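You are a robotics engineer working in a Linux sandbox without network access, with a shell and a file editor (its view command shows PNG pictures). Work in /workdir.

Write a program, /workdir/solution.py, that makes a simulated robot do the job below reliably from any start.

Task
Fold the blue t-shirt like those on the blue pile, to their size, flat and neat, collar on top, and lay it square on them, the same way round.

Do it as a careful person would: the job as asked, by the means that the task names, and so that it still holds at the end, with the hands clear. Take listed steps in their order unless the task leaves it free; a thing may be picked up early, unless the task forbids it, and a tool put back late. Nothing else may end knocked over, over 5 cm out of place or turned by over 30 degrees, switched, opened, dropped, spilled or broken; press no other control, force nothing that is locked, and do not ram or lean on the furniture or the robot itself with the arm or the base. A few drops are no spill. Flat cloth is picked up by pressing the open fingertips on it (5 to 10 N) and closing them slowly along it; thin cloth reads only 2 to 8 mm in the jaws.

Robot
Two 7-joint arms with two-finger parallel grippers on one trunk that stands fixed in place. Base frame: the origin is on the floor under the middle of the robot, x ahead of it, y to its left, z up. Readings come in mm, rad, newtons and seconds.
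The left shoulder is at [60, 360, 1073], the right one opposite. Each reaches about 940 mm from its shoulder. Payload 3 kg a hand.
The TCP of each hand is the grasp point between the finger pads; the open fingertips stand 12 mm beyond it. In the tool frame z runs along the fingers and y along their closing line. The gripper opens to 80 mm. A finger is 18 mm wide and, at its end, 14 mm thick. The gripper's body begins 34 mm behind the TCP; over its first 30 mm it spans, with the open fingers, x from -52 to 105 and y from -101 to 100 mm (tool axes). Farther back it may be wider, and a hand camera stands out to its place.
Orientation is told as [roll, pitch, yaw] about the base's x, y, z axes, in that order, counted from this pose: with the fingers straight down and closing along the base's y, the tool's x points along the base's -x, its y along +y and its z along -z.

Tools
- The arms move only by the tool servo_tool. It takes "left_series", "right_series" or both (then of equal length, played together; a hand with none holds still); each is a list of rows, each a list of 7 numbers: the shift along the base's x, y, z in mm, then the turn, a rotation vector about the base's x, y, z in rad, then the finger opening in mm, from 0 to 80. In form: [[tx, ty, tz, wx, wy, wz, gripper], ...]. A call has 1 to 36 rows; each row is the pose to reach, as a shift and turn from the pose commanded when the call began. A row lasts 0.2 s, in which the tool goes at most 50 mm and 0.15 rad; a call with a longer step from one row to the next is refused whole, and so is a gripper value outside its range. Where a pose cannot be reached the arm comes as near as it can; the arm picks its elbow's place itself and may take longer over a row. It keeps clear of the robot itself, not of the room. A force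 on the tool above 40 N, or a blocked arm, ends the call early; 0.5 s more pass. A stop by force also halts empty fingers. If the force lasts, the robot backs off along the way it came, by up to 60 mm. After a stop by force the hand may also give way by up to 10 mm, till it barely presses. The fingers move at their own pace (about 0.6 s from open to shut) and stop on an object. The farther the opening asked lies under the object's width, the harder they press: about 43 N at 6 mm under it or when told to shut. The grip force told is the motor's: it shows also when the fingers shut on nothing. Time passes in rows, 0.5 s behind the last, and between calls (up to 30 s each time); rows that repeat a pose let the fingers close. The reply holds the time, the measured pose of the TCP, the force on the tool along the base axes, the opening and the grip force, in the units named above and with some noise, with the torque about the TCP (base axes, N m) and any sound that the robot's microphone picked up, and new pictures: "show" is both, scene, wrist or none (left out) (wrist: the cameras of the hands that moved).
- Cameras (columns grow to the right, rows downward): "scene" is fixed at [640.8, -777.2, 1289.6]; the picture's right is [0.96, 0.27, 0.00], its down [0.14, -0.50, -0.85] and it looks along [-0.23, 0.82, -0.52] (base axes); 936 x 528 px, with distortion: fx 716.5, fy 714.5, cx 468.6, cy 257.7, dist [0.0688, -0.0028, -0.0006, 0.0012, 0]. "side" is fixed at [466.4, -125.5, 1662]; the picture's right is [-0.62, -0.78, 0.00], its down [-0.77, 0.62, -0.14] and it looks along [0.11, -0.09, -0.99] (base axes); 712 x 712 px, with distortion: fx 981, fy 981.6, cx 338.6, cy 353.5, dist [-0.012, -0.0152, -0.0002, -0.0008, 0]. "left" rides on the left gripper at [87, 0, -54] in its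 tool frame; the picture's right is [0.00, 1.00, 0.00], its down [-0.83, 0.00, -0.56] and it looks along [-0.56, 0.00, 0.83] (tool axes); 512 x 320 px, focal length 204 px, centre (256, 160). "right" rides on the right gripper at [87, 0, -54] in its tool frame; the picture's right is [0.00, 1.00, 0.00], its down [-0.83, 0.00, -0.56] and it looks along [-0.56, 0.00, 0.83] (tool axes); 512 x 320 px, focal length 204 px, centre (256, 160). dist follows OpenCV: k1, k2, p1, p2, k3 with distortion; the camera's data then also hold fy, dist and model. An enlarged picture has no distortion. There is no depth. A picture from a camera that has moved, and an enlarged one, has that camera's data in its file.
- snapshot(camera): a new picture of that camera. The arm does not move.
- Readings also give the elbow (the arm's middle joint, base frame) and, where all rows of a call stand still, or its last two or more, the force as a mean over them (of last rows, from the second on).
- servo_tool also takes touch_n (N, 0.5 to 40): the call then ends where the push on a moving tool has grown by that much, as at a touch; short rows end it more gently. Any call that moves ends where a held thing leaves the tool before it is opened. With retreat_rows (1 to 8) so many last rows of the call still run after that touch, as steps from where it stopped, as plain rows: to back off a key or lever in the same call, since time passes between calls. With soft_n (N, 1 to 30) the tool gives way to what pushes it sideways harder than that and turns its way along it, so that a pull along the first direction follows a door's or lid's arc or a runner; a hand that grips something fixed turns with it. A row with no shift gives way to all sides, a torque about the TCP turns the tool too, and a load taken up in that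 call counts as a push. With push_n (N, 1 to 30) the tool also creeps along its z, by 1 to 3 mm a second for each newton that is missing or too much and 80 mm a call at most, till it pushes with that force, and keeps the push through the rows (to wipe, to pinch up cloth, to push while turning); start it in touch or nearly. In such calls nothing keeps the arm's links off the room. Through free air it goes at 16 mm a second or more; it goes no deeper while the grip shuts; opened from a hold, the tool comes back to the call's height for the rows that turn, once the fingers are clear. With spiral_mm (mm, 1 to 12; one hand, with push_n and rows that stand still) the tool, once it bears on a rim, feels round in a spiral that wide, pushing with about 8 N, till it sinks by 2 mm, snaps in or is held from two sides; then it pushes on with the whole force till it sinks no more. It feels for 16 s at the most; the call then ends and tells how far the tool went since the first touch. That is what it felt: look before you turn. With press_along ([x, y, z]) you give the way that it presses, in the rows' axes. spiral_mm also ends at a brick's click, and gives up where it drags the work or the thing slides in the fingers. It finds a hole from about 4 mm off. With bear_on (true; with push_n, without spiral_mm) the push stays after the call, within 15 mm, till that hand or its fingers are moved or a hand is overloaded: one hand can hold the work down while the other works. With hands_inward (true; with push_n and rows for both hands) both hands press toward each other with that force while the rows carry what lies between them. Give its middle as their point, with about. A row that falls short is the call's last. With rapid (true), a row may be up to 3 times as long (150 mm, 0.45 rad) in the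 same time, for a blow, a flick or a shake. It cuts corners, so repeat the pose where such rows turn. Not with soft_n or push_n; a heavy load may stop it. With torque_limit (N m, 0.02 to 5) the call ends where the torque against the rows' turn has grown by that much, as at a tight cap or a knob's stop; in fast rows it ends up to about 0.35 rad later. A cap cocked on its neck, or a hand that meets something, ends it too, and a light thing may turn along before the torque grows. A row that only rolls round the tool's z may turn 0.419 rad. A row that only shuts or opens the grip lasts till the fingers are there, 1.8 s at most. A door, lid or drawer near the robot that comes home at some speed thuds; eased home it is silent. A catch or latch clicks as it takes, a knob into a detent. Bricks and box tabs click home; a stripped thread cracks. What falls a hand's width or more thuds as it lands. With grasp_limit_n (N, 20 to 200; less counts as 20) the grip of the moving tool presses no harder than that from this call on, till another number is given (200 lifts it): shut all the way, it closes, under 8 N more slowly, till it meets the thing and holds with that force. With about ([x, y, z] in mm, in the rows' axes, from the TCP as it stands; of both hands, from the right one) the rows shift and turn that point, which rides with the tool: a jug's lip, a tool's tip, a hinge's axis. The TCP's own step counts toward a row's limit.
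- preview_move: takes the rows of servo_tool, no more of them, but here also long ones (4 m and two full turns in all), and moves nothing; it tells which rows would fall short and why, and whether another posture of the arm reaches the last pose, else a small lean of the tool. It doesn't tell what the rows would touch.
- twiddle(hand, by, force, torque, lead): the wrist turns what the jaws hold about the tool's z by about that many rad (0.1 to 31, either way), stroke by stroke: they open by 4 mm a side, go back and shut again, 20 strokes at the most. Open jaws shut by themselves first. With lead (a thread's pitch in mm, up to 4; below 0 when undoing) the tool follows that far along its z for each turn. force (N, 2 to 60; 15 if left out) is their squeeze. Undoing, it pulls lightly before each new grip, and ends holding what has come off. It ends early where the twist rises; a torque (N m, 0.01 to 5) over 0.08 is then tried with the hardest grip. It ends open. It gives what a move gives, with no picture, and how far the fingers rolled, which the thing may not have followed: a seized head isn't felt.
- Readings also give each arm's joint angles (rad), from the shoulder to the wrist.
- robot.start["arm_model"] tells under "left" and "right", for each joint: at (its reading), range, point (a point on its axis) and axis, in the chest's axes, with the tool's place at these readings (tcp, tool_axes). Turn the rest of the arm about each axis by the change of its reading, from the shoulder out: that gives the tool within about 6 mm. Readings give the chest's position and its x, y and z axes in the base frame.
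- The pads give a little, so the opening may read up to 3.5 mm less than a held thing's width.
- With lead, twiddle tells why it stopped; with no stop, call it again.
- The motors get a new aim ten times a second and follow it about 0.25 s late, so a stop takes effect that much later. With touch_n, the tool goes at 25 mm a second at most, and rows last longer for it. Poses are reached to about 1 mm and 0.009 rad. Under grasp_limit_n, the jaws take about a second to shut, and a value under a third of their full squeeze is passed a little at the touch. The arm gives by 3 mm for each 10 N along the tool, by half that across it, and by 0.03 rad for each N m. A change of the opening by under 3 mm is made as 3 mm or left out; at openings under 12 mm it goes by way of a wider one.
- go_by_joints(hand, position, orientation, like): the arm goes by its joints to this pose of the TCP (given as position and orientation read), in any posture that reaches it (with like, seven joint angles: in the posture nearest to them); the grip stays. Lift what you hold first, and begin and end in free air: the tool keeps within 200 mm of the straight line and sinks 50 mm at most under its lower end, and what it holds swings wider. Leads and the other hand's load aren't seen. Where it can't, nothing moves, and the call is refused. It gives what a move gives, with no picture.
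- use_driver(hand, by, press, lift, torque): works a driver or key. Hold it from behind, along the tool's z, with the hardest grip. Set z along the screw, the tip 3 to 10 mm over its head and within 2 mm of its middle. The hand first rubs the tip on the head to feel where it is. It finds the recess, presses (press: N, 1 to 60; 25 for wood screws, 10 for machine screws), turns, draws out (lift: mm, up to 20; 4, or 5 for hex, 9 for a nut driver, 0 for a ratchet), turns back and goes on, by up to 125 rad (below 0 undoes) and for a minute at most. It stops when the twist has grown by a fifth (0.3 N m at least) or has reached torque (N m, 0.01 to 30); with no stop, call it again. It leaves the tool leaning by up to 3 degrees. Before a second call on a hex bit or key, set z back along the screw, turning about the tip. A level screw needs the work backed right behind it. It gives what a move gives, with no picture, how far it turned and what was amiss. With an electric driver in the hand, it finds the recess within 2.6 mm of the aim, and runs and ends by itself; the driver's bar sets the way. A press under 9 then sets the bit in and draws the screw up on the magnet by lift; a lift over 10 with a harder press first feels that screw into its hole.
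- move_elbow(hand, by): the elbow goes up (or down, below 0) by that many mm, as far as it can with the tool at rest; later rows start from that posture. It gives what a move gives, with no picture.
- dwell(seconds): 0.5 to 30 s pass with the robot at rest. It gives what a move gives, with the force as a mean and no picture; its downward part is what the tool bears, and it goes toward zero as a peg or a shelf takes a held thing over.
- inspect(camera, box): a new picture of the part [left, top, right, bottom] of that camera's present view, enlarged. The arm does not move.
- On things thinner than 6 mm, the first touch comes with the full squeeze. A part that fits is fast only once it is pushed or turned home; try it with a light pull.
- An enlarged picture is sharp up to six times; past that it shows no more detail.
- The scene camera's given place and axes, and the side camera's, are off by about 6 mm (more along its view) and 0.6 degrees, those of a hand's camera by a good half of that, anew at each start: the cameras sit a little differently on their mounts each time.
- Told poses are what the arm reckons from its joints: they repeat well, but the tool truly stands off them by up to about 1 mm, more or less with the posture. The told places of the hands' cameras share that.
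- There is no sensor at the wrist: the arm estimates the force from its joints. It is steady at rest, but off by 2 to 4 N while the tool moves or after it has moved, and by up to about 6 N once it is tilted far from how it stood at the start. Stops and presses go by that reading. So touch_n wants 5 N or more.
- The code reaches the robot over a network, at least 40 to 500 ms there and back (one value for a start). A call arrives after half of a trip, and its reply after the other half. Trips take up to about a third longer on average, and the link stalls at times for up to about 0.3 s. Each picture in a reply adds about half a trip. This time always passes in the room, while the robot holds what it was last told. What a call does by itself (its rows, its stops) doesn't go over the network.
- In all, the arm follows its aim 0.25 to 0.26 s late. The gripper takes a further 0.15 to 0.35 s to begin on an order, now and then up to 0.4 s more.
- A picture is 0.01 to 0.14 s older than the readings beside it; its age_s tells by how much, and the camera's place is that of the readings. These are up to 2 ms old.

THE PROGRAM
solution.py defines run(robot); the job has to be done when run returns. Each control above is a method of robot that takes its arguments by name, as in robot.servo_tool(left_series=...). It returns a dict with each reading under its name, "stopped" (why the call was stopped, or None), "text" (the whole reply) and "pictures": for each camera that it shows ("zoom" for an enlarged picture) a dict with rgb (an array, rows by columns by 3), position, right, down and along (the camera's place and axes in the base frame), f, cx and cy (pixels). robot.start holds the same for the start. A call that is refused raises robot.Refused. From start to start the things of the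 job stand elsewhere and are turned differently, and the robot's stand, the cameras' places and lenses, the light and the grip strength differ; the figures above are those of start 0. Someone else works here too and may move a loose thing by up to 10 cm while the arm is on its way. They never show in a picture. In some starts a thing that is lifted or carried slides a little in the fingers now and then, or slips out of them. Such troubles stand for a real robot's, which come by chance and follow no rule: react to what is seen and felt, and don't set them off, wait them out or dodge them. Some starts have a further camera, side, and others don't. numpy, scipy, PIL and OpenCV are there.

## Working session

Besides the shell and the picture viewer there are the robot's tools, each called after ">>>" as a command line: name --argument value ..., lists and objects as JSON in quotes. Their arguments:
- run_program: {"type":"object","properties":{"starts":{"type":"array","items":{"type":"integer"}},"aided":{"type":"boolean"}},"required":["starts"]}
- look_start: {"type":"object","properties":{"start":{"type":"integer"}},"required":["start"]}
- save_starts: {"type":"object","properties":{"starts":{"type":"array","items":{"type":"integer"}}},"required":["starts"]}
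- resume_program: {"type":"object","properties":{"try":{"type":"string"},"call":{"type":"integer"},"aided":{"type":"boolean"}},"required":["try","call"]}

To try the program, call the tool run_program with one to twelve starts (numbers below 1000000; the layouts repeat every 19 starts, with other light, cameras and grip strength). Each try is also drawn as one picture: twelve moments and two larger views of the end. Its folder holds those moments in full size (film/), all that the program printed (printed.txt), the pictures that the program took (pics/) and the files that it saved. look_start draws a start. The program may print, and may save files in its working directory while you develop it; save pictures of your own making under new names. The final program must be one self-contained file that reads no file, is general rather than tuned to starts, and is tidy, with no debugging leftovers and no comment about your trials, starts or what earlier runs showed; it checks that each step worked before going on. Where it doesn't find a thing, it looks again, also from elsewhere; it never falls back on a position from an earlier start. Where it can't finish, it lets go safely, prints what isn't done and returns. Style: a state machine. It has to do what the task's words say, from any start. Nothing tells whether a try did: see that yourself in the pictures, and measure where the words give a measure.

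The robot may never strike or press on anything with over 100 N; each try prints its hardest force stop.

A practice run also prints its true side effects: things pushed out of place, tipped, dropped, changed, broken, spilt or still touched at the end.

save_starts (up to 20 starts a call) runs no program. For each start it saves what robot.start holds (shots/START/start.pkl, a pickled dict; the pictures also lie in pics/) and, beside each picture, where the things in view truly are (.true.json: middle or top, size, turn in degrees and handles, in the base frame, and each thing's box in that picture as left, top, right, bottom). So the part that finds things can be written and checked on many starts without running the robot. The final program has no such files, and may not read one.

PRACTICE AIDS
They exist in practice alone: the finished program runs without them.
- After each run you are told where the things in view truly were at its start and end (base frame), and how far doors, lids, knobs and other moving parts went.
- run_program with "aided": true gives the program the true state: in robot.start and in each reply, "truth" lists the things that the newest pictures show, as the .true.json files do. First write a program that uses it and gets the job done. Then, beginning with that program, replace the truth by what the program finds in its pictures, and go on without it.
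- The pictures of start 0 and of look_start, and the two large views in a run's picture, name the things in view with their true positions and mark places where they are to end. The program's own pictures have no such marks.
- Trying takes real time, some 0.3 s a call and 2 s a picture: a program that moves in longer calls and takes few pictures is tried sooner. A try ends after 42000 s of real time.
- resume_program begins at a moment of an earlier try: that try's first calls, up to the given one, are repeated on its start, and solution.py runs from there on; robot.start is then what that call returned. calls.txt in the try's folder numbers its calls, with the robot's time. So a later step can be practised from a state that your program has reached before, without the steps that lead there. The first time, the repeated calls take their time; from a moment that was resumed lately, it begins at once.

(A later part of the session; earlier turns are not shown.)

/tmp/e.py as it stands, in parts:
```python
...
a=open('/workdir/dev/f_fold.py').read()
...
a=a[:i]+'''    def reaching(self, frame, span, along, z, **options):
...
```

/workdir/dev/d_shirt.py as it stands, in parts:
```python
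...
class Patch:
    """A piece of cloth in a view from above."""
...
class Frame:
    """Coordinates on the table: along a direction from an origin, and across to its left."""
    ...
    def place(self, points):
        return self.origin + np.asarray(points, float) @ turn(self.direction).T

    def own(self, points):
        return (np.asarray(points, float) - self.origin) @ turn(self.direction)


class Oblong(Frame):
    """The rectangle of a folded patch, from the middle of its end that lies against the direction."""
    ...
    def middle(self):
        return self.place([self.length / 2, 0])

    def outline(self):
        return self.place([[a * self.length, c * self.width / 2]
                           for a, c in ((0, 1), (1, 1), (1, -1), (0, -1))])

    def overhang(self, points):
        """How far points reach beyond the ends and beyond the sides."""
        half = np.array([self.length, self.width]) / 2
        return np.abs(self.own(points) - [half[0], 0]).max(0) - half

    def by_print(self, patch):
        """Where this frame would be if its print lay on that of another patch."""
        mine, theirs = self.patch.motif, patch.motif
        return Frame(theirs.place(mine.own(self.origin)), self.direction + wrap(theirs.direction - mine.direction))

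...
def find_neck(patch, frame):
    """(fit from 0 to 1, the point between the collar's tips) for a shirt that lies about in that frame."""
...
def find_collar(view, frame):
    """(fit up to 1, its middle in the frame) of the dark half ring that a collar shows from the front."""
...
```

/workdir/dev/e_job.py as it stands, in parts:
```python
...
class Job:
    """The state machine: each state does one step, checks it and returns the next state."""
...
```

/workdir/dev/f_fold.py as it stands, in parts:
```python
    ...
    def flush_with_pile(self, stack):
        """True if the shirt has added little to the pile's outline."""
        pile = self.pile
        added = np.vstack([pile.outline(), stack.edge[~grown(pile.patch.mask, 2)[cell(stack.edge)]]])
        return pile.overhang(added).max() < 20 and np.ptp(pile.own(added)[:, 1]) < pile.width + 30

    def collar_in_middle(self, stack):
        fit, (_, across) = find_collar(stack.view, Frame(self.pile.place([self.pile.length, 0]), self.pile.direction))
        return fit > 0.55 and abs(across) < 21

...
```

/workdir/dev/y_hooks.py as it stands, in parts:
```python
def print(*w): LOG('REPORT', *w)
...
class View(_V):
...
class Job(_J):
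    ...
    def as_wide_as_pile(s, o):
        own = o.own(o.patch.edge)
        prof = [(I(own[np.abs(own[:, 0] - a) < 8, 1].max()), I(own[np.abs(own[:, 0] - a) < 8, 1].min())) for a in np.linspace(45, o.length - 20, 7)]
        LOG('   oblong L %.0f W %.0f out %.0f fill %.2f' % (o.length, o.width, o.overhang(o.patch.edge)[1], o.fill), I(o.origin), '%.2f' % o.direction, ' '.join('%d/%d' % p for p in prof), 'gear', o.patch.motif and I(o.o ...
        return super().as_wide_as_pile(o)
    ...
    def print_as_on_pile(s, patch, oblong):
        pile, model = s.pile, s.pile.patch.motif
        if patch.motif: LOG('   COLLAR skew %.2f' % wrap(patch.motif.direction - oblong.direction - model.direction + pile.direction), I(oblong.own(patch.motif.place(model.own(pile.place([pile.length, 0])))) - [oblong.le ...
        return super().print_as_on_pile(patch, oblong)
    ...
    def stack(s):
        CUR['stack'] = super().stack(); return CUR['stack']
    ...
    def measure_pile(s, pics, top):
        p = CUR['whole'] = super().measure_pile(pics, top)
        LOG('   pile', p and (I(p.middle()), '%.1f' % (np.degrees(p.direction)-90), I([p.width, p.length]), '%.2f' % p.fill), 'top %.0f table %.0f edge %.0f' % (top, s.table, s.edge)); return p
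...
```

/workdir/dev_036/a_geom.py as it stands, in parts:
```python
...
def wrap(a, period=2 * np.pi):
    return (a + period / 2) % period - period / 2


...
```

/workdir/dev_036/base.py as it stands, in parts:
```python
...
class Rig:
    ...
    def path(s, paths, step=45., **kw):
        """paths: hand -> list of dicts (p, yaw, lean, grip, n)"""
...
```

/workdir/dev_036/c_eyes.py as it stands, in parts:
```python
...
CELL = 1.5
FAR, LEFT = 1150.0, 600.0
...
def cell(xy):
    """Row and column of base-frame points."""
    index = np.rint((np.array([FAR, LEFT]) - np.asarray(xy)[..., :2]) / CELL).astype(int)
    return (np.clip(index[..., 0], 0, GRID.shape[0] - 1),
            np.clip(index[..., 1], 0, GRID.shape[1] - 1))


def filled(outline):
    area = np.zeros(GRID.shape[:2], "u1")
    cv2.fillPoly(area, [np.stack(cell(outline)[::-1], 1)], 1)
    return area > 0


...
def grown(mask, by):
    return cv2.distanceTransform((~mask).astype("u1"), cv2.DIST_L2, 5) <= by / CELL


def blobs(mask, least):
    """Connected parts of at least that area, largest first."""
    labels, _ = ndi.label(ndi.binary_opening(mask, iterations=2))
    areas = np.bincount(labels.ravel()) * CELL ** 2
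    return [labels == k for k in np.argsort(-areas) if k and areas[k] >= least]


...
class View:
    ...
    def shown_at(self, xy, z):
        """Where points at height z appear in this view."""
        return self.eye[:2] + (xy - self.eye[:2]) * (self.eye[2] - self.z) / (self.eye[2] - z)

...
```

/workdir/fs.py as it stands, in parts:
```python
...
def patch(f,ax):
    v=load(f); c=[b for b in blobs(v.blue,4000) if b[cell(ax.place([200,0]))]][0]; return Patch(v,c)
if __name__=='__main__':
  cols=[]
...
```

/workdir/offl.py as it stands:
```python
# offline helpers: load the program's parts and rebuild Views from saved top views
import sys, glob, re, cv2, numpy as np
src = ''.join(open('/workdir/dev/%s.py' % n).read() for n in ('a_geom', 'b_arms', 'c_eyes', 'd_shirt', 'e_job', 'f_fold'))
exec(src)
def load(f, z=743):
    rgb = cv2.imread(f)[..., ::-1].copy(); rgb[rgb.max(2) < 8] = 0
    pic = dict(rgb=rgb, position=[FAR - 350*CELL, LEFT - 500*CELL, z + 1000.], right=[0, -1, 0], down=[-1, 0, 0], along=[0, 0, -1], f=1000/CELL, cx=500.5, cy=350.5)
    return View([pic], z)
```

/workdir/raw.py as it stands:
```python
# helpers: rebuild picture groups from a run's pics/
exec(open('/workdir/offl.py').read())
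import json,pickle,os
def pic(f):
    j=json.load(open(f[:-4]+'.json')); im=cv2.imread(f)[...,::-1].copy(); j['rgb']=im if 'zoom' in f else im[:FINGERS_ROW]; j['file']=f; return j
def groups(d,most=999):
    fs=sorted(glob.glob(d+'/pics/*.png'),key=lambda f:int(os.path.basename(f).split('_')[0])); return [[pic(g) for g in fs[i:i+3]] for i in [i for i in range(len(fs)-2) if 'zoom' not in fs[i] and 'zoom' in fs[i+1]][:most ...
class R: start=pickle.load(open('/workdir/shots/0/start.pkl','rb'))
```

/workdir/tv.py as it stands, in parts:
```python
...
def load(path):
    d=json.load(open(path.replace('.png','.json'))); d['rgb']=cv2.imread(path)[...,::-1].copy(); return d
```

```bash
cd /workdir
cat > rep.py <<'E'
# rep.py RUN : rebuild every (strip, pile, packet, stack) of an unaided run, print the checks, save crops in /tmp/rep_RUN.pkl
import sys; RUN=sys.argv[1]
exec(open('/workdir/raw.py').read())
from multiprocessing import Pool
def crop(v,c,a,w=250,h=280,S=1.0):
    u,vv=np.meshgrid(np.arange(w)-w/2,np.arange(h)-h/2); X=Frame(c,a).place(np.dstack([-vv/S,-u/S]))
    im=cv2.remap(v.rgb[...,::-1].copy(),((LEFT-X[...,1])/CELL).astype('f4'),((FAR-X[...,0])/CELL).astype('f4'),cv2.INTER_CUBIC); return cv2.convertScaleAbs(im,alpha=125/im.mean())
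def events(d):
    fs=sorted(glob.glob(d+'/pics/*.png'),key=lambda f:int(os.path.basename(f).split('_')[0]))[4:]; out=[]
    for f in fs:
        if 'zoom' in f: out[-1].append(f)
        else: out.append([f])
    return out
def one(d):
    E=events(d); code=''.join((('L' if 'left' in e[0] else 'R') if len(e)>1 else ('l' if 'left' in e[0] else 'r')) for e in E); n=d.split('start')[1]
    P=lambda k:[pic(f) for f in E[k]]; j=Job(R); j.pile_top=779; j.pile=j.measure_pile(P(code.index('LLR')+1),779); rows=[]
    for m in re.finditer('RlrLL(lrL)?',code):
        k=m.start(); r=dict(n=n,k=k,d=d); s='%s@%d'%(n,k)
        p=j.pile=j.measure_pile(P(k+3),779) or j.pile
        def shirt(k,z):
            v=View(P(k),z); top=v.shown_at(p.outline(),779); pm=filled(cv2.convexHull(np.vstack([p.outline(),top]).astype('f4'))[:,0]); return Patch(v,blobs(v.blue&~grown(pm,10),4000)[0])
        st=Oblong(shirt(k,746),0.0); nk=st.own(find_neck(st.patch,st)[1])[1]; s+=' strip %.0fx%.0f nk %.0f'%(st.length,st.width,nk); r['strip']=crop(st.patch.view,st.middle(),st.direction,250,280,.58)
        q=shirt(k+4,755); pk=Oblong(q,p.by_print(q).direction if q.motif else 0); r['packet']=crop(q.view,pk.middle(),pk.direction)
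        def pr(q,o):
            if not q.motif: return 'no print'
            ch=p.by_print(q); return 'skew %.2f %s'%(wrap(ch.direction-o.direction),(o.own(ch.place([p.length,0]))-[o.length,0]).round().astype(int).tolist())+('' if j.print_as_on_pile(q,o) else '*')
        s+=' | pk dL %.0f%s dW %.0f out %.0f%s %s'%(pk.length-p.length,'' if -12<pk.length-p.length<32 else '*',pk.width-p.width,pk.overhang(q.edge)[1],'' if j.as_wide_as_pile(pk) else '*',pr(q,pk))
        if m[1]:
            j.pile_pictures=lambda n:P(k+7); w=j.stack(); r['stack']=crop(w.view,p.middle(),p.direction)
            added=p.own(np.vstack([p.outline(),w.edge[~grown(p.patch.mask,2)[cell(w.edge)]]])); fit,c=find_collar(w.view,Frame(p.place([p.length,0]),p.direction))
            s+=' | near %.0f far %.0f l %.0f r %.0f%s %s col %.2f %s%s'%(-added[:,0].min(),added[:,0].max()-p.length,added[:,1].max()-p.width/2,-added[:,1].min()-p.width/2,'' if j.flush_with_pile(w) else '*',pr(w,p),fit,c.tolist(),'' if j.collar_in_middle(w) else '*')
        r['s']=s; rows.append(r)
    return n,len(E),rows
if __name__=='__main__':
    out=[]
    for n,c,rows in Pool(6).map(one,sorted(glob.glob('/workdir/runs/%s_*'%RUN))):
        out+=rows; print('\n'.join(r['s'] for r in rows) or '%s none (%d events)'%(n,c))
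    pickle.dump(out,open('/tmp/rep_%s.pkl'%RUN,'wb'))
E
for d in runs/037_*; do echo -n "$(ls $d/pics | grep -c png) "; done; echo; time python3 rep.py 037
```

```text
233 121 107 120 51 210 338 240 318 60 90 55 
171@29 strip 430x183 nk 9 | pk dL 9 dW 7 out 4 skew -0.06 [13, -9] | near 3 far 4 l 17 r 15* skew -0.06 [6, -13] col 0.73 [-12, -4]
171@83 strip 434x165 nk 15 | pk dL -6 dW -11 out 3 skew 0.01 [13, 0] | near 3 far 0 l 0 r 13 skew -0.01 [-4, -6] col 0.62 [-24, -12]
173@43 strip 427x184 nk 0 | pk dL -3 dW 13 out 3 skew 0.03 [8, 6] | near 0 far 3 l 16 r 13 skew 0.03 [-4, 10] col 0.81 [-8, 0]
174@13 strip 431x172 nk 3 | pk dL -13* dW 1 out 4 skew 0.04 [23, 12]
174@35 strip 437x179 nk 0 | pk dL -1 dW 6 out 7 skew -0.05 [7, -8] | near 2 far 3 l 14 r 9 skew 0.01 [-7, 5] col 0.75 [-24, 2]
177@23 strip 450x178 nk 0 | pk dL -4 dW 2 out 3 skew 0.14 [-3, 17]*
177@42 strip 436x168 nk 0 | pk dL 5 dW -1 out 2 skew -0.00 [11, -3] | near 0 far 11 l 5 r 1 skew -0.01 [5, -5] col 0.62 [-12, -4]
178@13 strip 441x168 nk -3 | pk dL 4 dW -6 out 4 skew -0.04 [15, -17] | near 4 far 0 l 4 r 11 skew -0.02 [1, -10] col 0.68 [-22, -12]
181@20 strip 435x187 nk -3 | pk dL -11 dW 27 out 18* skew 0.12 [38, -17]*
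181@46 strip 436x192 nk -3 | pk dL 21 dW 21 out 7* skew 0.03 [9, -10]
181@62 strip 410x185 nk -0 | pk dL -10 dW 8 out 4 skew 0.07 [12, 7] | near 0 far 5 l 27 r 7* skew 0.17 [-5, 27]* col 0.69 [-4, -14]
181@82 strip 434x183 nk 6 | pk dL -2 dW 10 out 5 skew -0.07 [11, -20] | near 2 far 4 l 9 r 15 skew 0.02 [2, -2] col 0.81 [-20, -4]
183@58 strip 436x184 nk 3 | pk dL -7 dW 1 out 5 skew -0.03 [9, -5] | near 0 far 0 l 14 r 16 skew -0.00 [-4, 1] col 0.66 [-24, 6]
183@83 strip 435x179 nk 6 | pk dL 10 dW 1 out 4 skew 0.16 [6, 25]*
183@106 strip 439x181 nk 12 | pk dL -10 dW 5 out 5 skew 0.00 [3, -4] | near 0 far 5 l 14 r 16 skew -0.04 [0, -8] col 0.60 [-4, 50]*
183@132 strip 440x161 nk -3 | pk dL -4 dW -7 out 3 skew 0.02 [4, 4] | near 0 far 0 l 12 r 12 skew 0.06 [-5, 13] col 0.41 [2, -26]*
184@12 strip 444x178 nk -3 | pk dL 11 dW 4 out 2 skew -0.03 [13, -6] | near 3 far 2 l 20 r 3* skew 0.02 [4, 5] col 0.71 [-18, 14]
184@64 strip 435x179 nk 3 | pk dL -3 dW 17 out 2 skew 0.22 [-9, 35]*
184@96 strip 438x184 nk -0 | pk dL 4 dW 8 out 8 skew -0.04 [13, -12] | near 2 far 1 l 15 r 12 skew 0.03 [3, -2] col 0.70 [-10, 8]
185@20 strip 433x178 nk 6 | pk dL -4 dW 0 out 3 skew -0.01 [15, 10] | near 3 far 5 l 17 r 0 skew 0.10 [4, 31]* col 0.91 [-16, 32]*
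185@41 strip 434x168 nk 3 | pk dL -8 dW -6 out 3 skew 0.10 [15, 18] | near 4 far 4 l 10 r 0 skew 0.08 [2, 21] col 0.78 [-20, 24]*
185@66 strip 441x186 nk -3 | pk dL -17* dW 8 out 3 skew -0.09 [17, -19]
185@83 strip 441x176 nk 6 | pk dL -4 dW 5 out 2 skew 0.15 [7, 26]*
185@101 strip 442x185 nk 6 | pk dL 10 dW 6 out 3 skew 0.05 [13, 12] | near 6 far 7 l 18 r 10 skew 0.09 [7, 20] col 0.92 [-16, 22]*
185@128 strip 437x187 nk 3 | pk dL -2 dW 7 out 5 skew -0.02 [8, -4] | near 14 far 0 l 27 r 12* skew 0.05 [-9, 8] col 0.77 [-32, 10]
186@18 strip 430x169 nk 0 | pk dL 6 dW -2 out 3 skew -0.02 [9, -9] | near 5 far 0 l 0 r 19 skew 0.03 [-1, 0] col 0.92 [-20, 2]
187@12 strip 445x177 nk -9 | pk dL -7 dW 3 out 4 skew -0.01 [17, -13] | near 0 far 10 l 19 r 12* skew -0.02 [10, -11] col 0.85 [-4, 0]
187@30 strip 445x169 nk -6 | pk dL 1 dW -1 out 6 skew -0.08 [8, -20] | near 0 far 0 l 13 r 4 skew -0.03 [1, -11] col 0.90 [-22, -2]
188@15 strip 422x168 nk -18 | pk dL 0 dW -1 out 2 skew 0.03 [11, 0] | near 2 far 13 l 11 r 5 skew 0.03 [1, 5] col 0.64 [-16, 0]
real	0m55.182s
user	1m32.624s
sys	0m1.814s
```

```bash
cd /workdir; cat > repv.py <<'E'
import pickle,sys,cv2,numpy as np
D=pickle.load(open('/tmp/rep_%s.pkl'%sys.argv[1],'rb')); keys=sys.argv[2].split(','); nc=int(sys.argv[3]); cols=[]
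for r in D:
    t=r['s'].split()[0]
    if t in sys.argv[4:] or 'last' in sys.argv and r is [x for x in D if x['n']==r['n']][-1]:
        c=np.vstack([r.get(k,r['strip']*0) for k in keys]); cv2.putText(c,t,(3,14),0,.5,(0,0,255),1); cols.append(c)
cols+=[cols[0]*0]*(-len(cols)%nc)
cv2.imwrite('v/a.jpg',np.vstack([np.hstack(cols[i:i+nc]) for i in range(0,len(cols),nc)]),[1,90])
E
python3 repv.py 037 stack 6 last; cp v/a.jpg v/b.jpg; python3 repv.py 037 strip,packet,stack 6 171@29 181@62 183@106 184@12 185@20 185@128
```

```text
(no output)
```

View /workdir/v/b.jpg

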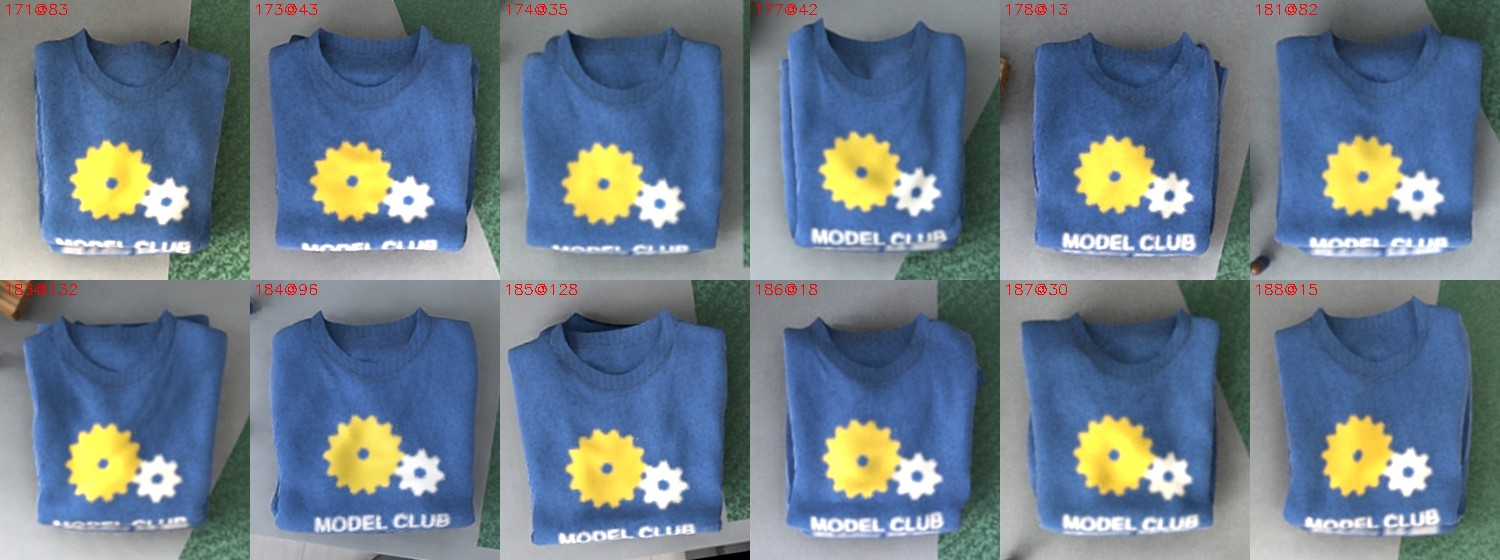

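View /workdir/v/a.jpg

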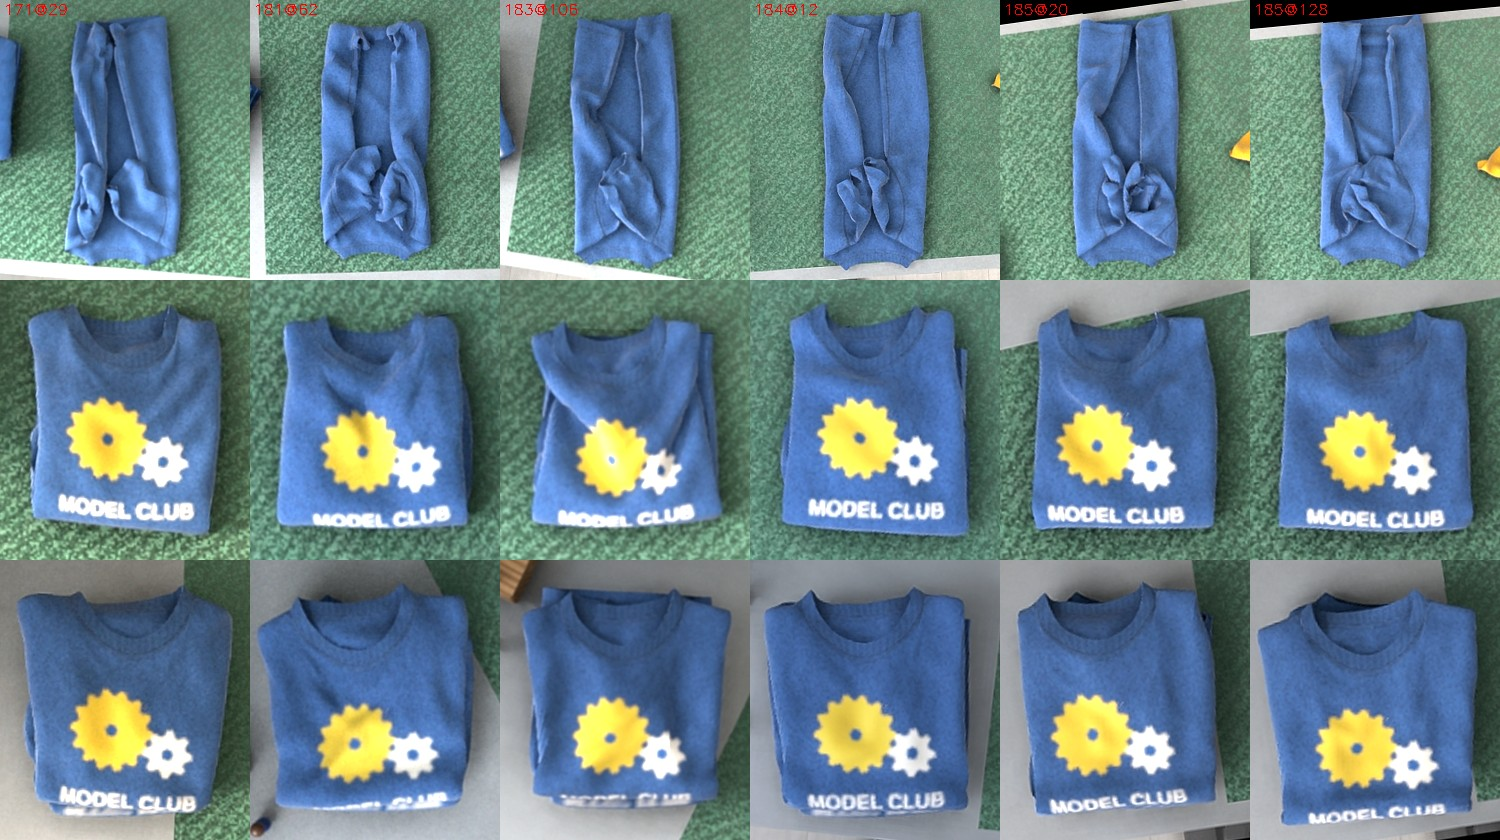

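```bash
cd /workdir && ls && wc -l solution.py dev/*.py && cat dev/f_fold.py
```

```text
__pycache__
cl.py
cp.py
cp2.py
ct.py
dev
dev_014
dev_020
dev_021
dev_025
dev_027
dev_028
dev_030
dev_034
dev_036
ds.pkl
ds.py
ed.py
endv.py
ev.py
evh.py
evm.py
fake.py
fh.py
final_037.py
fk.py
fold.py
fs.py
hd.py
jobs.py
lay19.py
lint.py
mk.sh
mont.py
nk.py
offl.py
one.py
ov.py
pics
pk.py
raw.py
reach.py
rep.py
repv.py
rg.py
rl.py
runs
shots
side.py
solution.py
sp.py
spv.py
start0
summ.sh
synth.py
tmatch.py
tops.py
trip.py
tripv.py
tv.py
v
zoomtop.py
  1431 solution.py
    48 dev/a_geom.py
   291 dev/b_arms.py
   153 dev/base.py
   116 dev/c_eyes.py
   209 dev/d_shirt.py
    16 dev/e1.py
    12 dev/e2.py
    22 dev/e3.py
    27 dev/e4.py
    49 dev/e5.py
    15 dev/e6.py
    13 dev/e7.py
    25 dev/e8.py
   531 dev/e_job.py
   236 dev/f_fold.py
    24 dev/x_dev.py
    57 dev/x_exp.py
    88 dev/y_hooks.py
     1 dev/z_exp.py
    17 dev/z_kin.py
    18 dev/z_sq.py
  3399 total

    # ------------------------------------------------------------ states: folding

    def fold_over(self, tip, crease, slant):
        """Fold the edge at a point of the axis's frame in over a crease, with one hand.

        The edge is also drawn toward the collar by slant, which takes the slack out of the side.
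        """
        across = heading(self.axis.direction + np.pi / 2)
        for nearer, deeper in sorted(product(range(0, 90, 10), (0, 7, 14)), key=lambda by: by[0] + 4 * by[1]):
            place = self.shirt.inside_edge(self.axis.place(tip - [nearer, 0]), 9 + 4 * self.folds + deeper)
            source = self.axis.own(place)
            target = self.axis.place([source[0] - slant, 2 * crease - source[1]])
            plans = [[self.plan({h: (p, yaw_to_close(h, across))}, 0.8) for p in (place, target)] for h in HANDS]
            plans = [pair for pair in plans if all(pair)]
            if plans:
                break
        else:
            return
        poses = min(plans, key=lambda pair: pair[0][0] + pair[1][0])[0][1]
        hand, = poses
        if self.pinch(poses, 32):
            rise = min(0.75 * abs(source[1] - crease), 90)
            self.carry(*self.above_things([
                {hand: {"p": at(place + (target - place) * (1 - np.cos(t)) / 2,
                                self.table + TOUCH + 12 * t / np.pi + rise * np.sin(t))}, "step": 25}
                for t in np.linspace(0, np.pi, 9)[1:]]))
        self.let_go(self.holding, 24)

    def fold_sides(self):
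        """Fold in what is wider than the pile: first the sides of the body, then the sleeves."""
        fit, neck = find_neck(self.shirt, self.axis)
        if fit > 0.72:
            self.axis = Frame(neck, self.axis.direction)
        half = self.pile.width / 2
        for along, crease, slant in ((380, half - 2, 0), (135, half - 6, 20)):
            tips = [tip for tip in self.shirt.side_tips(self.axis, along) if abs(tip[1]) > half + 35]
            if tips:
                self.folds += 1
                for tip in tips:
                    self.fold_over(tip, np.sign(tip[1]) * crease, slant)
                return self.fold_sides if self.folds < 5 and self.look(above=6) else self.begin_anew
        return self.fold_in_half

    def begin_anew(self):
        """A fold has gone wrong: open the shirt again."""
        self.let_go(self.holding)
        self.lifts += 1
        self.hem_lays = self.spreads = 0
        return self.assess

    def as_wide_as_pile(self, oblong):
        """True if the width is the pile's and nothing sticks out from the sides."""
        return -18 < oblong.width - self.pile.width < 20 and oblong.overhang(oblong.patch.edge)[1] < 14

    def print_as_on_pile(self, patch, oblong):
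        """True if the print is on top, square in the oblong, and placed as on the pile's shirts."""
        if not patch.motif:
            return False
        chest = self.pile.by_print(patch)
        skew = wrap(chest.direction - oblong.direction)
        along, across = oblong.own(chest.place([self.pile.length, 0]))
        return abs(skew) < 0.13 and abs(across) < 27 and -10 < along - oblong.length < 30

    def abreast(self, frame, span, along, z, **options):
        """A leg that has the hands on either side of a frame's axis."""
        return self.pair_leg(frame.place([along, 0]), frame.direction + np.pi / 2, span, z, **options)

    def sides_below(self, frame, z, within):
        """How far cloth at height z reaches to the left and the right of a frame, as the hands see it."""
        sides = []
        for hand in HANDS:
            own = frame.own(GRID[ndi.binary_opening(View([self.snapshot(hand)], z).blue, iterations=2)])
            sides.append(np.max(SIDE[hand] * own[np.all(np.abs(own) < [within, 140], axis=1), 1], initial=0))
        return sides

    def offset_below(self, frame, z, within):
        """How far the cloth's middle is to the left of the frame; zero if a side does not show."""
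        left, right = self.sides_below(frame, z, within)
        return (left - right) / 2 if min(left, right) > 40 else 0.0

    def fold_in_half(self):
        """Draw the strip toward the robot and roll its collar end over onto its hem, wherever that has swung."""
        strip = Oblong(self.shirt, self.axis.direction)
        if not (self.as_wide_as_pile(strip) and 375 < strip.length < 455 and not self.shirt.motif):
            return self.begin_anew
        grip, span = strip.near_corners(16 + 5 * (self.misses % 3))
        if not self.pinch(self.close_pair(grip, span), 32):
            self.let_go(self.holding)
            return self.fold_in_half if self.misses < 3 and self.look(above=6) else self.begin_anew

        def roll(frame, *path):
            return self.carry(*self.above_things([self.abreast(frame, span + 2, along, self.table + height, step=25)
                                                  for along, height in path]))

        half = self.pile.length + 35 - strip.own(grip.origin)[0]
        fold = Frame(grip.origin + half * heading(strip.direction), strip.direction)
        for _ in range(17):
            if (self.farthest(self.abreast(fold, span, half, 0)) > 835
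                    or fold.place([half, 0])[0] > self.arms.bound - 125):
                fold.origin = fold.place([-10, 0])
        if not roll(fold, (8 - half, 55), (35 - half, 94), (80 - half, 110), (20, 110)):
            return self.recover
        offset = self.offset_below(Frame(fold.place([115, 0]), fold.direction), self.table + 6, 35)
        fold = Frame(fold.place([0, offset / 4]), fold.direction + offset / 160)
        if not roll(fold, (half - 90, 110), (half - 30, 72), (half, 38)):
            return self.recover
        self.let_go(HANDS, 24)
        self.spot = fold
        return self.take_packet

    # ------------------------------------------------------------ states: stacking

    def take_packet(self):
        """Measure the pile and the folded packet with one camera, and pinch the corners of the packet's fold."""
        pile = self.measure_pile(self.pile_pictures(self.pile.middle()), self.pile_top)
        if not pile:
            return self.find_pile
        self.pile = pile
        if not self.look("left", 15, self.spot.origin):
            return self.begin_anew
        packet = self.packet = Oblong(self.shirt, self.spot.direction)
        if not (self.as_wide_as_pile(packet) and -12 < packet.length - pile.length < 32
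                and self.print_as_on_pile(self.shirt, packet)):
            return self.begin_anew
        grip, span = packet.near_corners(20)
        self.spot = Frame(packet.place([18 + 5 * (self.misses % 3), packet.own(grip.origin)[1]]), packet.direction)
        if self.pinch(self.close_pair(self.spot, span), GATHER):
            return self.lay_on_pile
        self.let_go(self.holding, GATHER)
        return self.take_packet if self.misses < 3 else self.begin_anew

    def reaching(self, frame, span, along, z, **options):
        """As abreast, for hanging cloth: where it is far, the hands point out to it."""
        leg = self.abreast(frame, span, along, z, **options)
        needs = {h: np.clip((dist(leg[h]["p"][:2], shoulder(h)[:2]) - 800) / 132, 0, 1.1) for h in HANDS}
        for hand in HANDS:
            lean = max(needs[hand], needs[OTHER[hand]] / 2)
            leg[hand]["lean"] += lean * heading(frame.direction)
            leg[hand]["p"] -= 20 * at(np.sin(lean) * heading(frame.direction), 1 - np.cos(lean))
        return leg

    def lay_on_pile(self):
        """Hang the packet, touch its collar down on the pile's, and draw it out toward the fold."""
        pile, packet, grip, span = self.pile, self.packet, self.spot, self.span() + 2
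        held = packet.own(grip.origin) + [GATHER / 2, 0]
        length = packet.length - held[0]
        top = self.pile_top + length + 55

        def leg(frame, along, z, **options):
            return self.reaching(frame, span, along, z, **options)

        if not self.carry(leg(grip, 25, self.table + 80, step=25), leg(grip, 110, self.table + length, step=30),
                          leg(grip, 125, top, step=30)):
            return self.recover
        offset = self.offset_below(Frame(grip.place([125, -held[1]]), grip.direction), top - length + 12, 70)
        skew = np.clip(offset / 330, -0.05, 0.05)
        goal = Frame(pile.place(held + [(pile.length - packet.length) / 2 - 4, 0]), pile.direction - skew)
        far = length + 10
        while far > 100 and self.farthest(self.abreast(goal, span, far, 0)) > 945:
            far -= 5
        *down, unroll = self.above_things([
            leg(Frame(goal.place([0, -40]), goal.direction), far, top, step=35),
            leg(goal, far, top, rows=3), leg(goal, far, top, rows=2),
            *(leg(goal, min(along * length, far), self.pile_top + up * length, step=20) for along, up in LAYING_PATH),
            leg(goal, 0, self.pile_top + 30, step=10), leg(goal, -0.7 * GATHER, self.pile_top + 30)], 24)
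        if not self.carry(*down):
            return self.recover
        self.arms.move({**{h: {**unroll[h], "grip": GATHER} for h in HANDS}, "rows": 4})
        self.let_go(HANDS, GATHER)
        self.laid = True
        return self.check

    def stack(self):
        """The pile with the shirt on it, as seen from above."""
        view = View(self.pile_pictures(self.pile.middle()), self.pile_top + 12)
        cloth = blobs(view.blue & grown(filled(self.pile.outline()), 90), 15000)
        return Patch(view, cloth[0]) if cloth else None

    def flush_with_pile(self, stack):
        """True if the shirt has added little to the pile's outline."""
        pile = self.pile
        added = np.vstack([pile.outline(), stack.edge[~grown(pile.patch.mask, 2)[cell(stack.edge)]]])
        return pile.overhang(added).max() < 20 and np.ptp(pile.own(added)[:, 1]) < pile.width + 30

    def collar_in_middle(self, stack):
        fit, (_, across) = find_collar(stack.view, Frame(self.pile.place([self.pile.length, 0]), self.pile.direction))
        return fit > 0.55 and abs(across) < 21

    def check(self):
        """See that nothing sticks out from the pile, and that the print and the collar lie where they should."""
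        stack = self.stack()
        if (stack and self.flush_with_pile(stack) and self.print_as_on_pile(stack, self.pile)
                and self.collar_in_middle(stack)):
            print("Done: the shirt lies folded on the pile.")
            return None
        if self.lifts > MOST_LIFTS - LIFTS_TO_REFOLD:
            print("Not done: the folded shirt does not lie square on the pile.")
            return None
        return self.clear_pile

    def clear_pile(self):
        """If the shirt lies on the pile, but not as it should, take it off."""
        top = self.feel("left", self.pile.middle(), self.pile_top + 90, self.table - 5)
        there = top and (self.laid or top > self.pile_top + 3)
        plan = there and self.plan({"left": (self.pile.middle(), 0.0)}, base=top)
        if not plan:
            print("Not done: the shirt was not found.")
            return None
        self.pinch(plan[1], 50)
        self.hem_lays = self.spreads = 0
        self.laid = False
        return self.recover

    def after_misreading(self):
        """Begin anew from a corner, if the pile and the shirt are known and there is time."""
        self.lifts += 5
        if self.room is None or self.lifts > MOST_LIFTS:
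            print("Not done: the pictures could not be read.")
            return None
        self.recover()
        self.let_go(self.holding)
        return self.hang_by_corner if self.look() else self.clear_pile


def run(robot):
    job = Job(robot)
    state = job.survey
    while state:
        print("Step:", state.__name__.replace("_", " "))
        try:
            state = state()
        except (ValueError, IndexError):  # an outline that cannot be measured
            state = job.after_misreading
    job.let_go(job.holding)
    job.go({})
```

```bash
cd /workdir && cat dev/d_shirt.py
```

```text
# ---------------------------------------------------------------- the shirt
# Shirt coordinates: along, from the collar's tips to the hem, and across.

HALF_OUTLINE = np.array([[16, 0], [12, 32], [0, 52], [17, 66], [40, 131], [104, 246], [180, 196],
                         [168, 160], [427, 161]], float)
OUTLINE = np.vstack([HALF_OUTLINE, (HALF_OUTLINE * [1, -1])[:0:-1]])
COLLAR_RIMS = np.array([[38, 50], [54, 64]])  # depth and half width of the collar's inner and outer rim
LEAST_SPAN = 142.0  # the hands pinch no closer together than this


def resample(loop, spacing):
    """Evenly spaced points round a closed line, with their outward normals."""
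    loop = np.asarray(loop, float)
    ahead = np.roll(loop, -1, 0)
    if np.sum(loop[:, 0] * ahead[:, 1] - loop[:, 1] * ahead[:, 0]) < 0:
        loop = loop[::-1]
    closed = np.vstack([loop, loop[:1]])
    run = np.r_[0, np.cumsum(np.linalg.norm(np.diff(closed, axis=0), axis=1))]
    marks = np.linspace(0, run[-1], max(8, int(run[-1] / spacing)), endpoint=False)
    points = np.stack([np.interp(marks, run, closed[:, k]) for k in (0, 1)], 1)
    tangent = ndi.gaussian_filter1d(points, 4.0 / spacing, axis=0, order=1, mode="wrap")
    normals = tangent[:, ::-1] * [1, -1]
    return points, normals / np.maximum(np.linalg.norm(normals, axis=1, keepdims=True), 1e-9)


EDGE, EDGE_NORMALS = resample(OUTLINE, 5.0)
NECK, NECK_NORMALS = EDGE[EDGE[:, 0] < 34], EDGE_NORMALS[EDGE[:, 0] < 34]


def find_motif(view, cloth, gear):
    """The frame of the print on the chest, from its yellow gear toward its white one."""
    bright = view.light > 1.9 * np.median(view.light[cloth])
    white = ndi.binary_fill_holes(bright & ~view.blue & ~grown(view.yellow, 3) & round_about(gear, 85))
    thickest = np.argmax(cv2.GaussianBlur(white.astype("f4"), (0, 0), 9))
    small = GRID[white & round_about(GRID.reshape(-1, 2)[thickest], 25)]
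    return Frame(gear, angle(small.mean(0) - gear) if len(small) else 0.0)


class Patch:
    """A piece of cloth in a view from above."""

    def __init__(self, view, blue):
        self.view = view
        self.mask = mask = view.with_print(blue)
        gears = blobs(view.yellow & mask, 300)
        self.motif = find_motif(view, blue, GRID[gears[0]].mean(0)) if gears else None
        self.points = GRID[mask]
        self.centre = self.points.mean(0)
        self.area = mask.sum() * CELL ** 2
        rim = max(cv2.findContours(mask.astype("u1"), cv2.RETR_EXTERNAL, cv2.CHAIN_APPROX_NONE)[0],
                  key=len)[:, 0]
        self.edge, self.normals = resample(GRID[rim[:, 1], rim[:, 0]], 3.0)
        self.tree = cKDTree(np.c_[self.edge, 12 * self.normals])

    def inward(self, tip, radius=35):
        return unit(self.points[np.linalg.norm(self.points - tip, axis=1) < radius].mean(0) - tip)

    def nearest(self, point):
        return int(np.argmin(np.linalg.norm(self.edge - point, axis=1)))

    def inside_edge(self, near, depth):
        """The point that deep inside the nearest bit of the edge."""
        rim = self.edge[self.nearest(near)]
        return rim + depth * self.inward(rim)

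    def chord(self, first, count):
        """The line through a run of edge points, and how far the run bows from it."""
        run = self.edge[(first + np.sign(count) * np.arange(abs(count) + 1)) % len(self.edge)]
        line = Frame(run[0], angle(run[-1] - run[0]))
        return line, np.abs(line.own(run)[:, 1]).max()

    def is_plain(self, tip):
        """True for a corner between two long straight edges, which a sleeve's tip is not."""
        return all(self.chord(self.nearest(tip) + 3 * way, 41 * way)[1] < 14 for way in (1, -1))

    def side_tips(self, frame, along):
        """The outermost point of each side near that far along a frame, in its coordinates."""
        own = frame.own(self.edge)
        aside = 0.8 * np.abs(own[:, 0] - along)
        return [own[np.argmax(side * own[:, 1] - aside)] for side in (1, -1)]

    def corners(self, least=0.35):
        """(sharpness, point) of the outline's outward corners, sharpest first."""
        before, after = np.roll(self.edge, 10, 0) - self.edge, np.roll(self.edge, -10, 0) - self.edge
        bend = -np.sum((before + after) * self.normals, 1) / 60
        peaks = (bend == ndi.maximum_filter1d(bend, 13, mode="wrap")) & (bend > least)
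        return sorted(zip(bend[peaks], self.edge[peaks]), key=lambda item: -item[0])


class Frame:
    """Coordinates on the table: along a direction from an origin, and across to its left."""

    def __init__(self, origin, direction):
        self.origin, self.direction = np.asarray(origin, float), direction

    def place(self, points):
        return self.origin + np.asarray(points, float) @ turn(self.direction).T

    def own(self, points):
        return (np.asarray(points, float) - self.origin) @ turn(self.direction)


class Oblong(Frame):
    """The rectangle of a folded patch, from the middle of its end that lies against the direction."""

    def __init__(self, patch, direction):
        for _ in range(3):
            off = wrap(np.arctan2(*patch.normals.T[::-1]) - direction - np.pi / 2, np.pi)
            direction += np.mean(off[np.abs(off) < 0.3]) if (np.abs(off) < 0.3).any() else 0.0
        edge, normals = patch.edge @ turn(direction), patch.normals @ turn(direction)
        left, right = (side * np.percentile(side * edge[side * normals[:, 1] > 0.8, 1], 70) for side in (1, -1))
        super().__init__(turn(direction) @ [edge[:, 0].min(), (left + right) / 2], direction)
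        self.patch, self.length, self.width = patch, np.ptp(edge[:, 0]), left - right
        self.fill = patch.area / (self.length * self.width)

    def middle(self):
        return self.place([self.length / 2, 0])

    def outline(self):
        return self.place([[a * self.length, c * self.width / 2]
                           for a, c in ((0, 1), (1, 1), (1, -1), (0, -1))])

    def overhang(self, points):
        """How far points reach beyond the ends and beyond the sides."""
        half = np.array([self.length, self.width]) / 2
        return np.abs(self.own(points) - [half[0], 0]).max(0) - half

    def by_print(self, patch):
        """Where this frame would be if its print lay on that of another patch."""
        mine, theirs = self.patch.motif, patch.motif
        return Frame(theirs.place(mine.own(self.origin)), self.direction + wrap(theirs.direction - mine.direction))

    def near_corners(self, inset):
        """The frame between two places that far inside the near corners, and their span."""
        inner = self.own(GRID[~grown(~self.patch.mask, inset)])
        left, right = (inner[np.argmax(side * inner[:, 1] - inner[:, 0])] for side in (1, -1))
        skew = np.clip(angle(left - right) - np.pi / 2, -0.12, 0.12)
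        return Frame(self.place((left + right) / 2), self.direction + skew), max(dist(left, right), LEAST_SPAN)


def as_pile(patch, known):
    """The rectangle of the top shirt, if a printed patch can be the pile; else None.

    Where a known pile has changed its outline, the top shirt has slid and is followed by its print.
    """
    box = cv2.boxPoints(cv2.minAreaRect(patch.points.astype("f4")))
    long_side = max(box[1] - box[0], box[2] - box[1], key=np.linalg.norm)
    pile = Oblong(patch, angle(long_side * np.sign(long_side @ (patch.centre - patch.motif.origin))))
    if not known:
        return pile if pile.fill > 0.85 and 1.05 < pile.length / pile.width < 1.45 else None
    if max(abs(pile.length - known.length), abs(pile.width - known.width)) > 8:
        top = known.by_print(patch)
        pile.origin, pile.direction, pile.length, pile.width = top.origin, top.direction, known.length, known.width
    return pile if dist(pile.middle(), known.middle()) < 140 else None


def find_neck(patch, frame):
    """(fit from 0 to 1, the point between the collar's tips) for a shirt that lies about in that frame."""
    origins = frame.place(np.mgrid[-30:76:3, -45:46:3].reshape(2, -1).T)
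    found = []
    for direction in frame.direction + np.linspace(-0.21, 0.21, 7):
        points = origins[:, None] + NECK @ turn(direction).T
        normals = np.broadcast_to(12 * NECK_NORMALS @ turn(direction).T, points.shape)
        apart = patch.tree.query(np.dstack([points, normals]), distance_upper_bound=14)[0]
        fit = np.clip(1 - apart / 14, 0, 1).mean(1)
        found.append((fit.max(), origins[np.argmax(fit)]))
    return max(found, key=lambda item: item[0])


def find_collar(view, frame):
    """(fit up to 1, its middle in the frame) of the dark half ring that a collar shows from the front."""
    rays = heading(np.linspace(1.75, 2 * np.pi - 1.75, 30)).T
    middles = np.mgrid[-40:25:2, -50:51:2].reshape(2, -1).T

    def shade(radii):
        return np.log(view.light[cell(frame.place(middles[:, None] + rays * radii))])

    fit = np.tanh(10 * np.hstack([shade(rim + 8) - shade(rim - 8) for rim in COLLAR_RIMS])).mean(1)
    return fit.max(), middles[np.argmax(fit)]


def find_hem(patch, expected=None):
    """The hem's corners, left one first as seen from the collar, or None.

    The hem is a straight edge of the body's width, far from the print, with a straight side
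    square to one end at least. Less is asked of an edge that lies where the hem is expected.
    """
    corners = [patch.nearest(tip) for _, tip in patch.corners(0.27)]
    best = (1.45, None)
    for first in corners:
        for last in corners:
            count = (last - first) % len(patch.edge)
            length = dist(patch.edge[first], patch.edge[last])
            if not 215 < length < 350 or 3 * count > length + 60:
                continue
            hem = patch.chord(first, count)[0]
            if patch.motif and hem.own(patch.motif.origin)[1] < 165:
                continue
            sides = [(way, *patch.chord(end - 6 * way, -30 * way)) for end, way in ((first, 1), (last, -1))]
            square, other = sorted(((way * wrap(side.direction - hem.direction - np.pi / 2), bow)
                                    for way, side, bow in sides), key=lambda side: abs(side[0]))
            flaw = np.linalg.norm([max((300 - length) / 75, (length - 300) / 45),
                                   patch.chord(first + 7, count - 14)[1] / 22, hem.own(patch.edge)[:, 1].min() / 45,
                                   square[0] / 0.3, square[1] / 12, (other[0] + 0.15) / 0.6, other[1] / 25,
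                                   (hem.own(patch.centre)[0] - length / 2) / 110])
            if expected is not None and dist(hem.place([length / 2, 0]), expected) < 45:
                flaw /= 2
            best = min(best, (flaw, patch.edge[[last, first]]), key=lambda item: item[0])
    return best[1]
```

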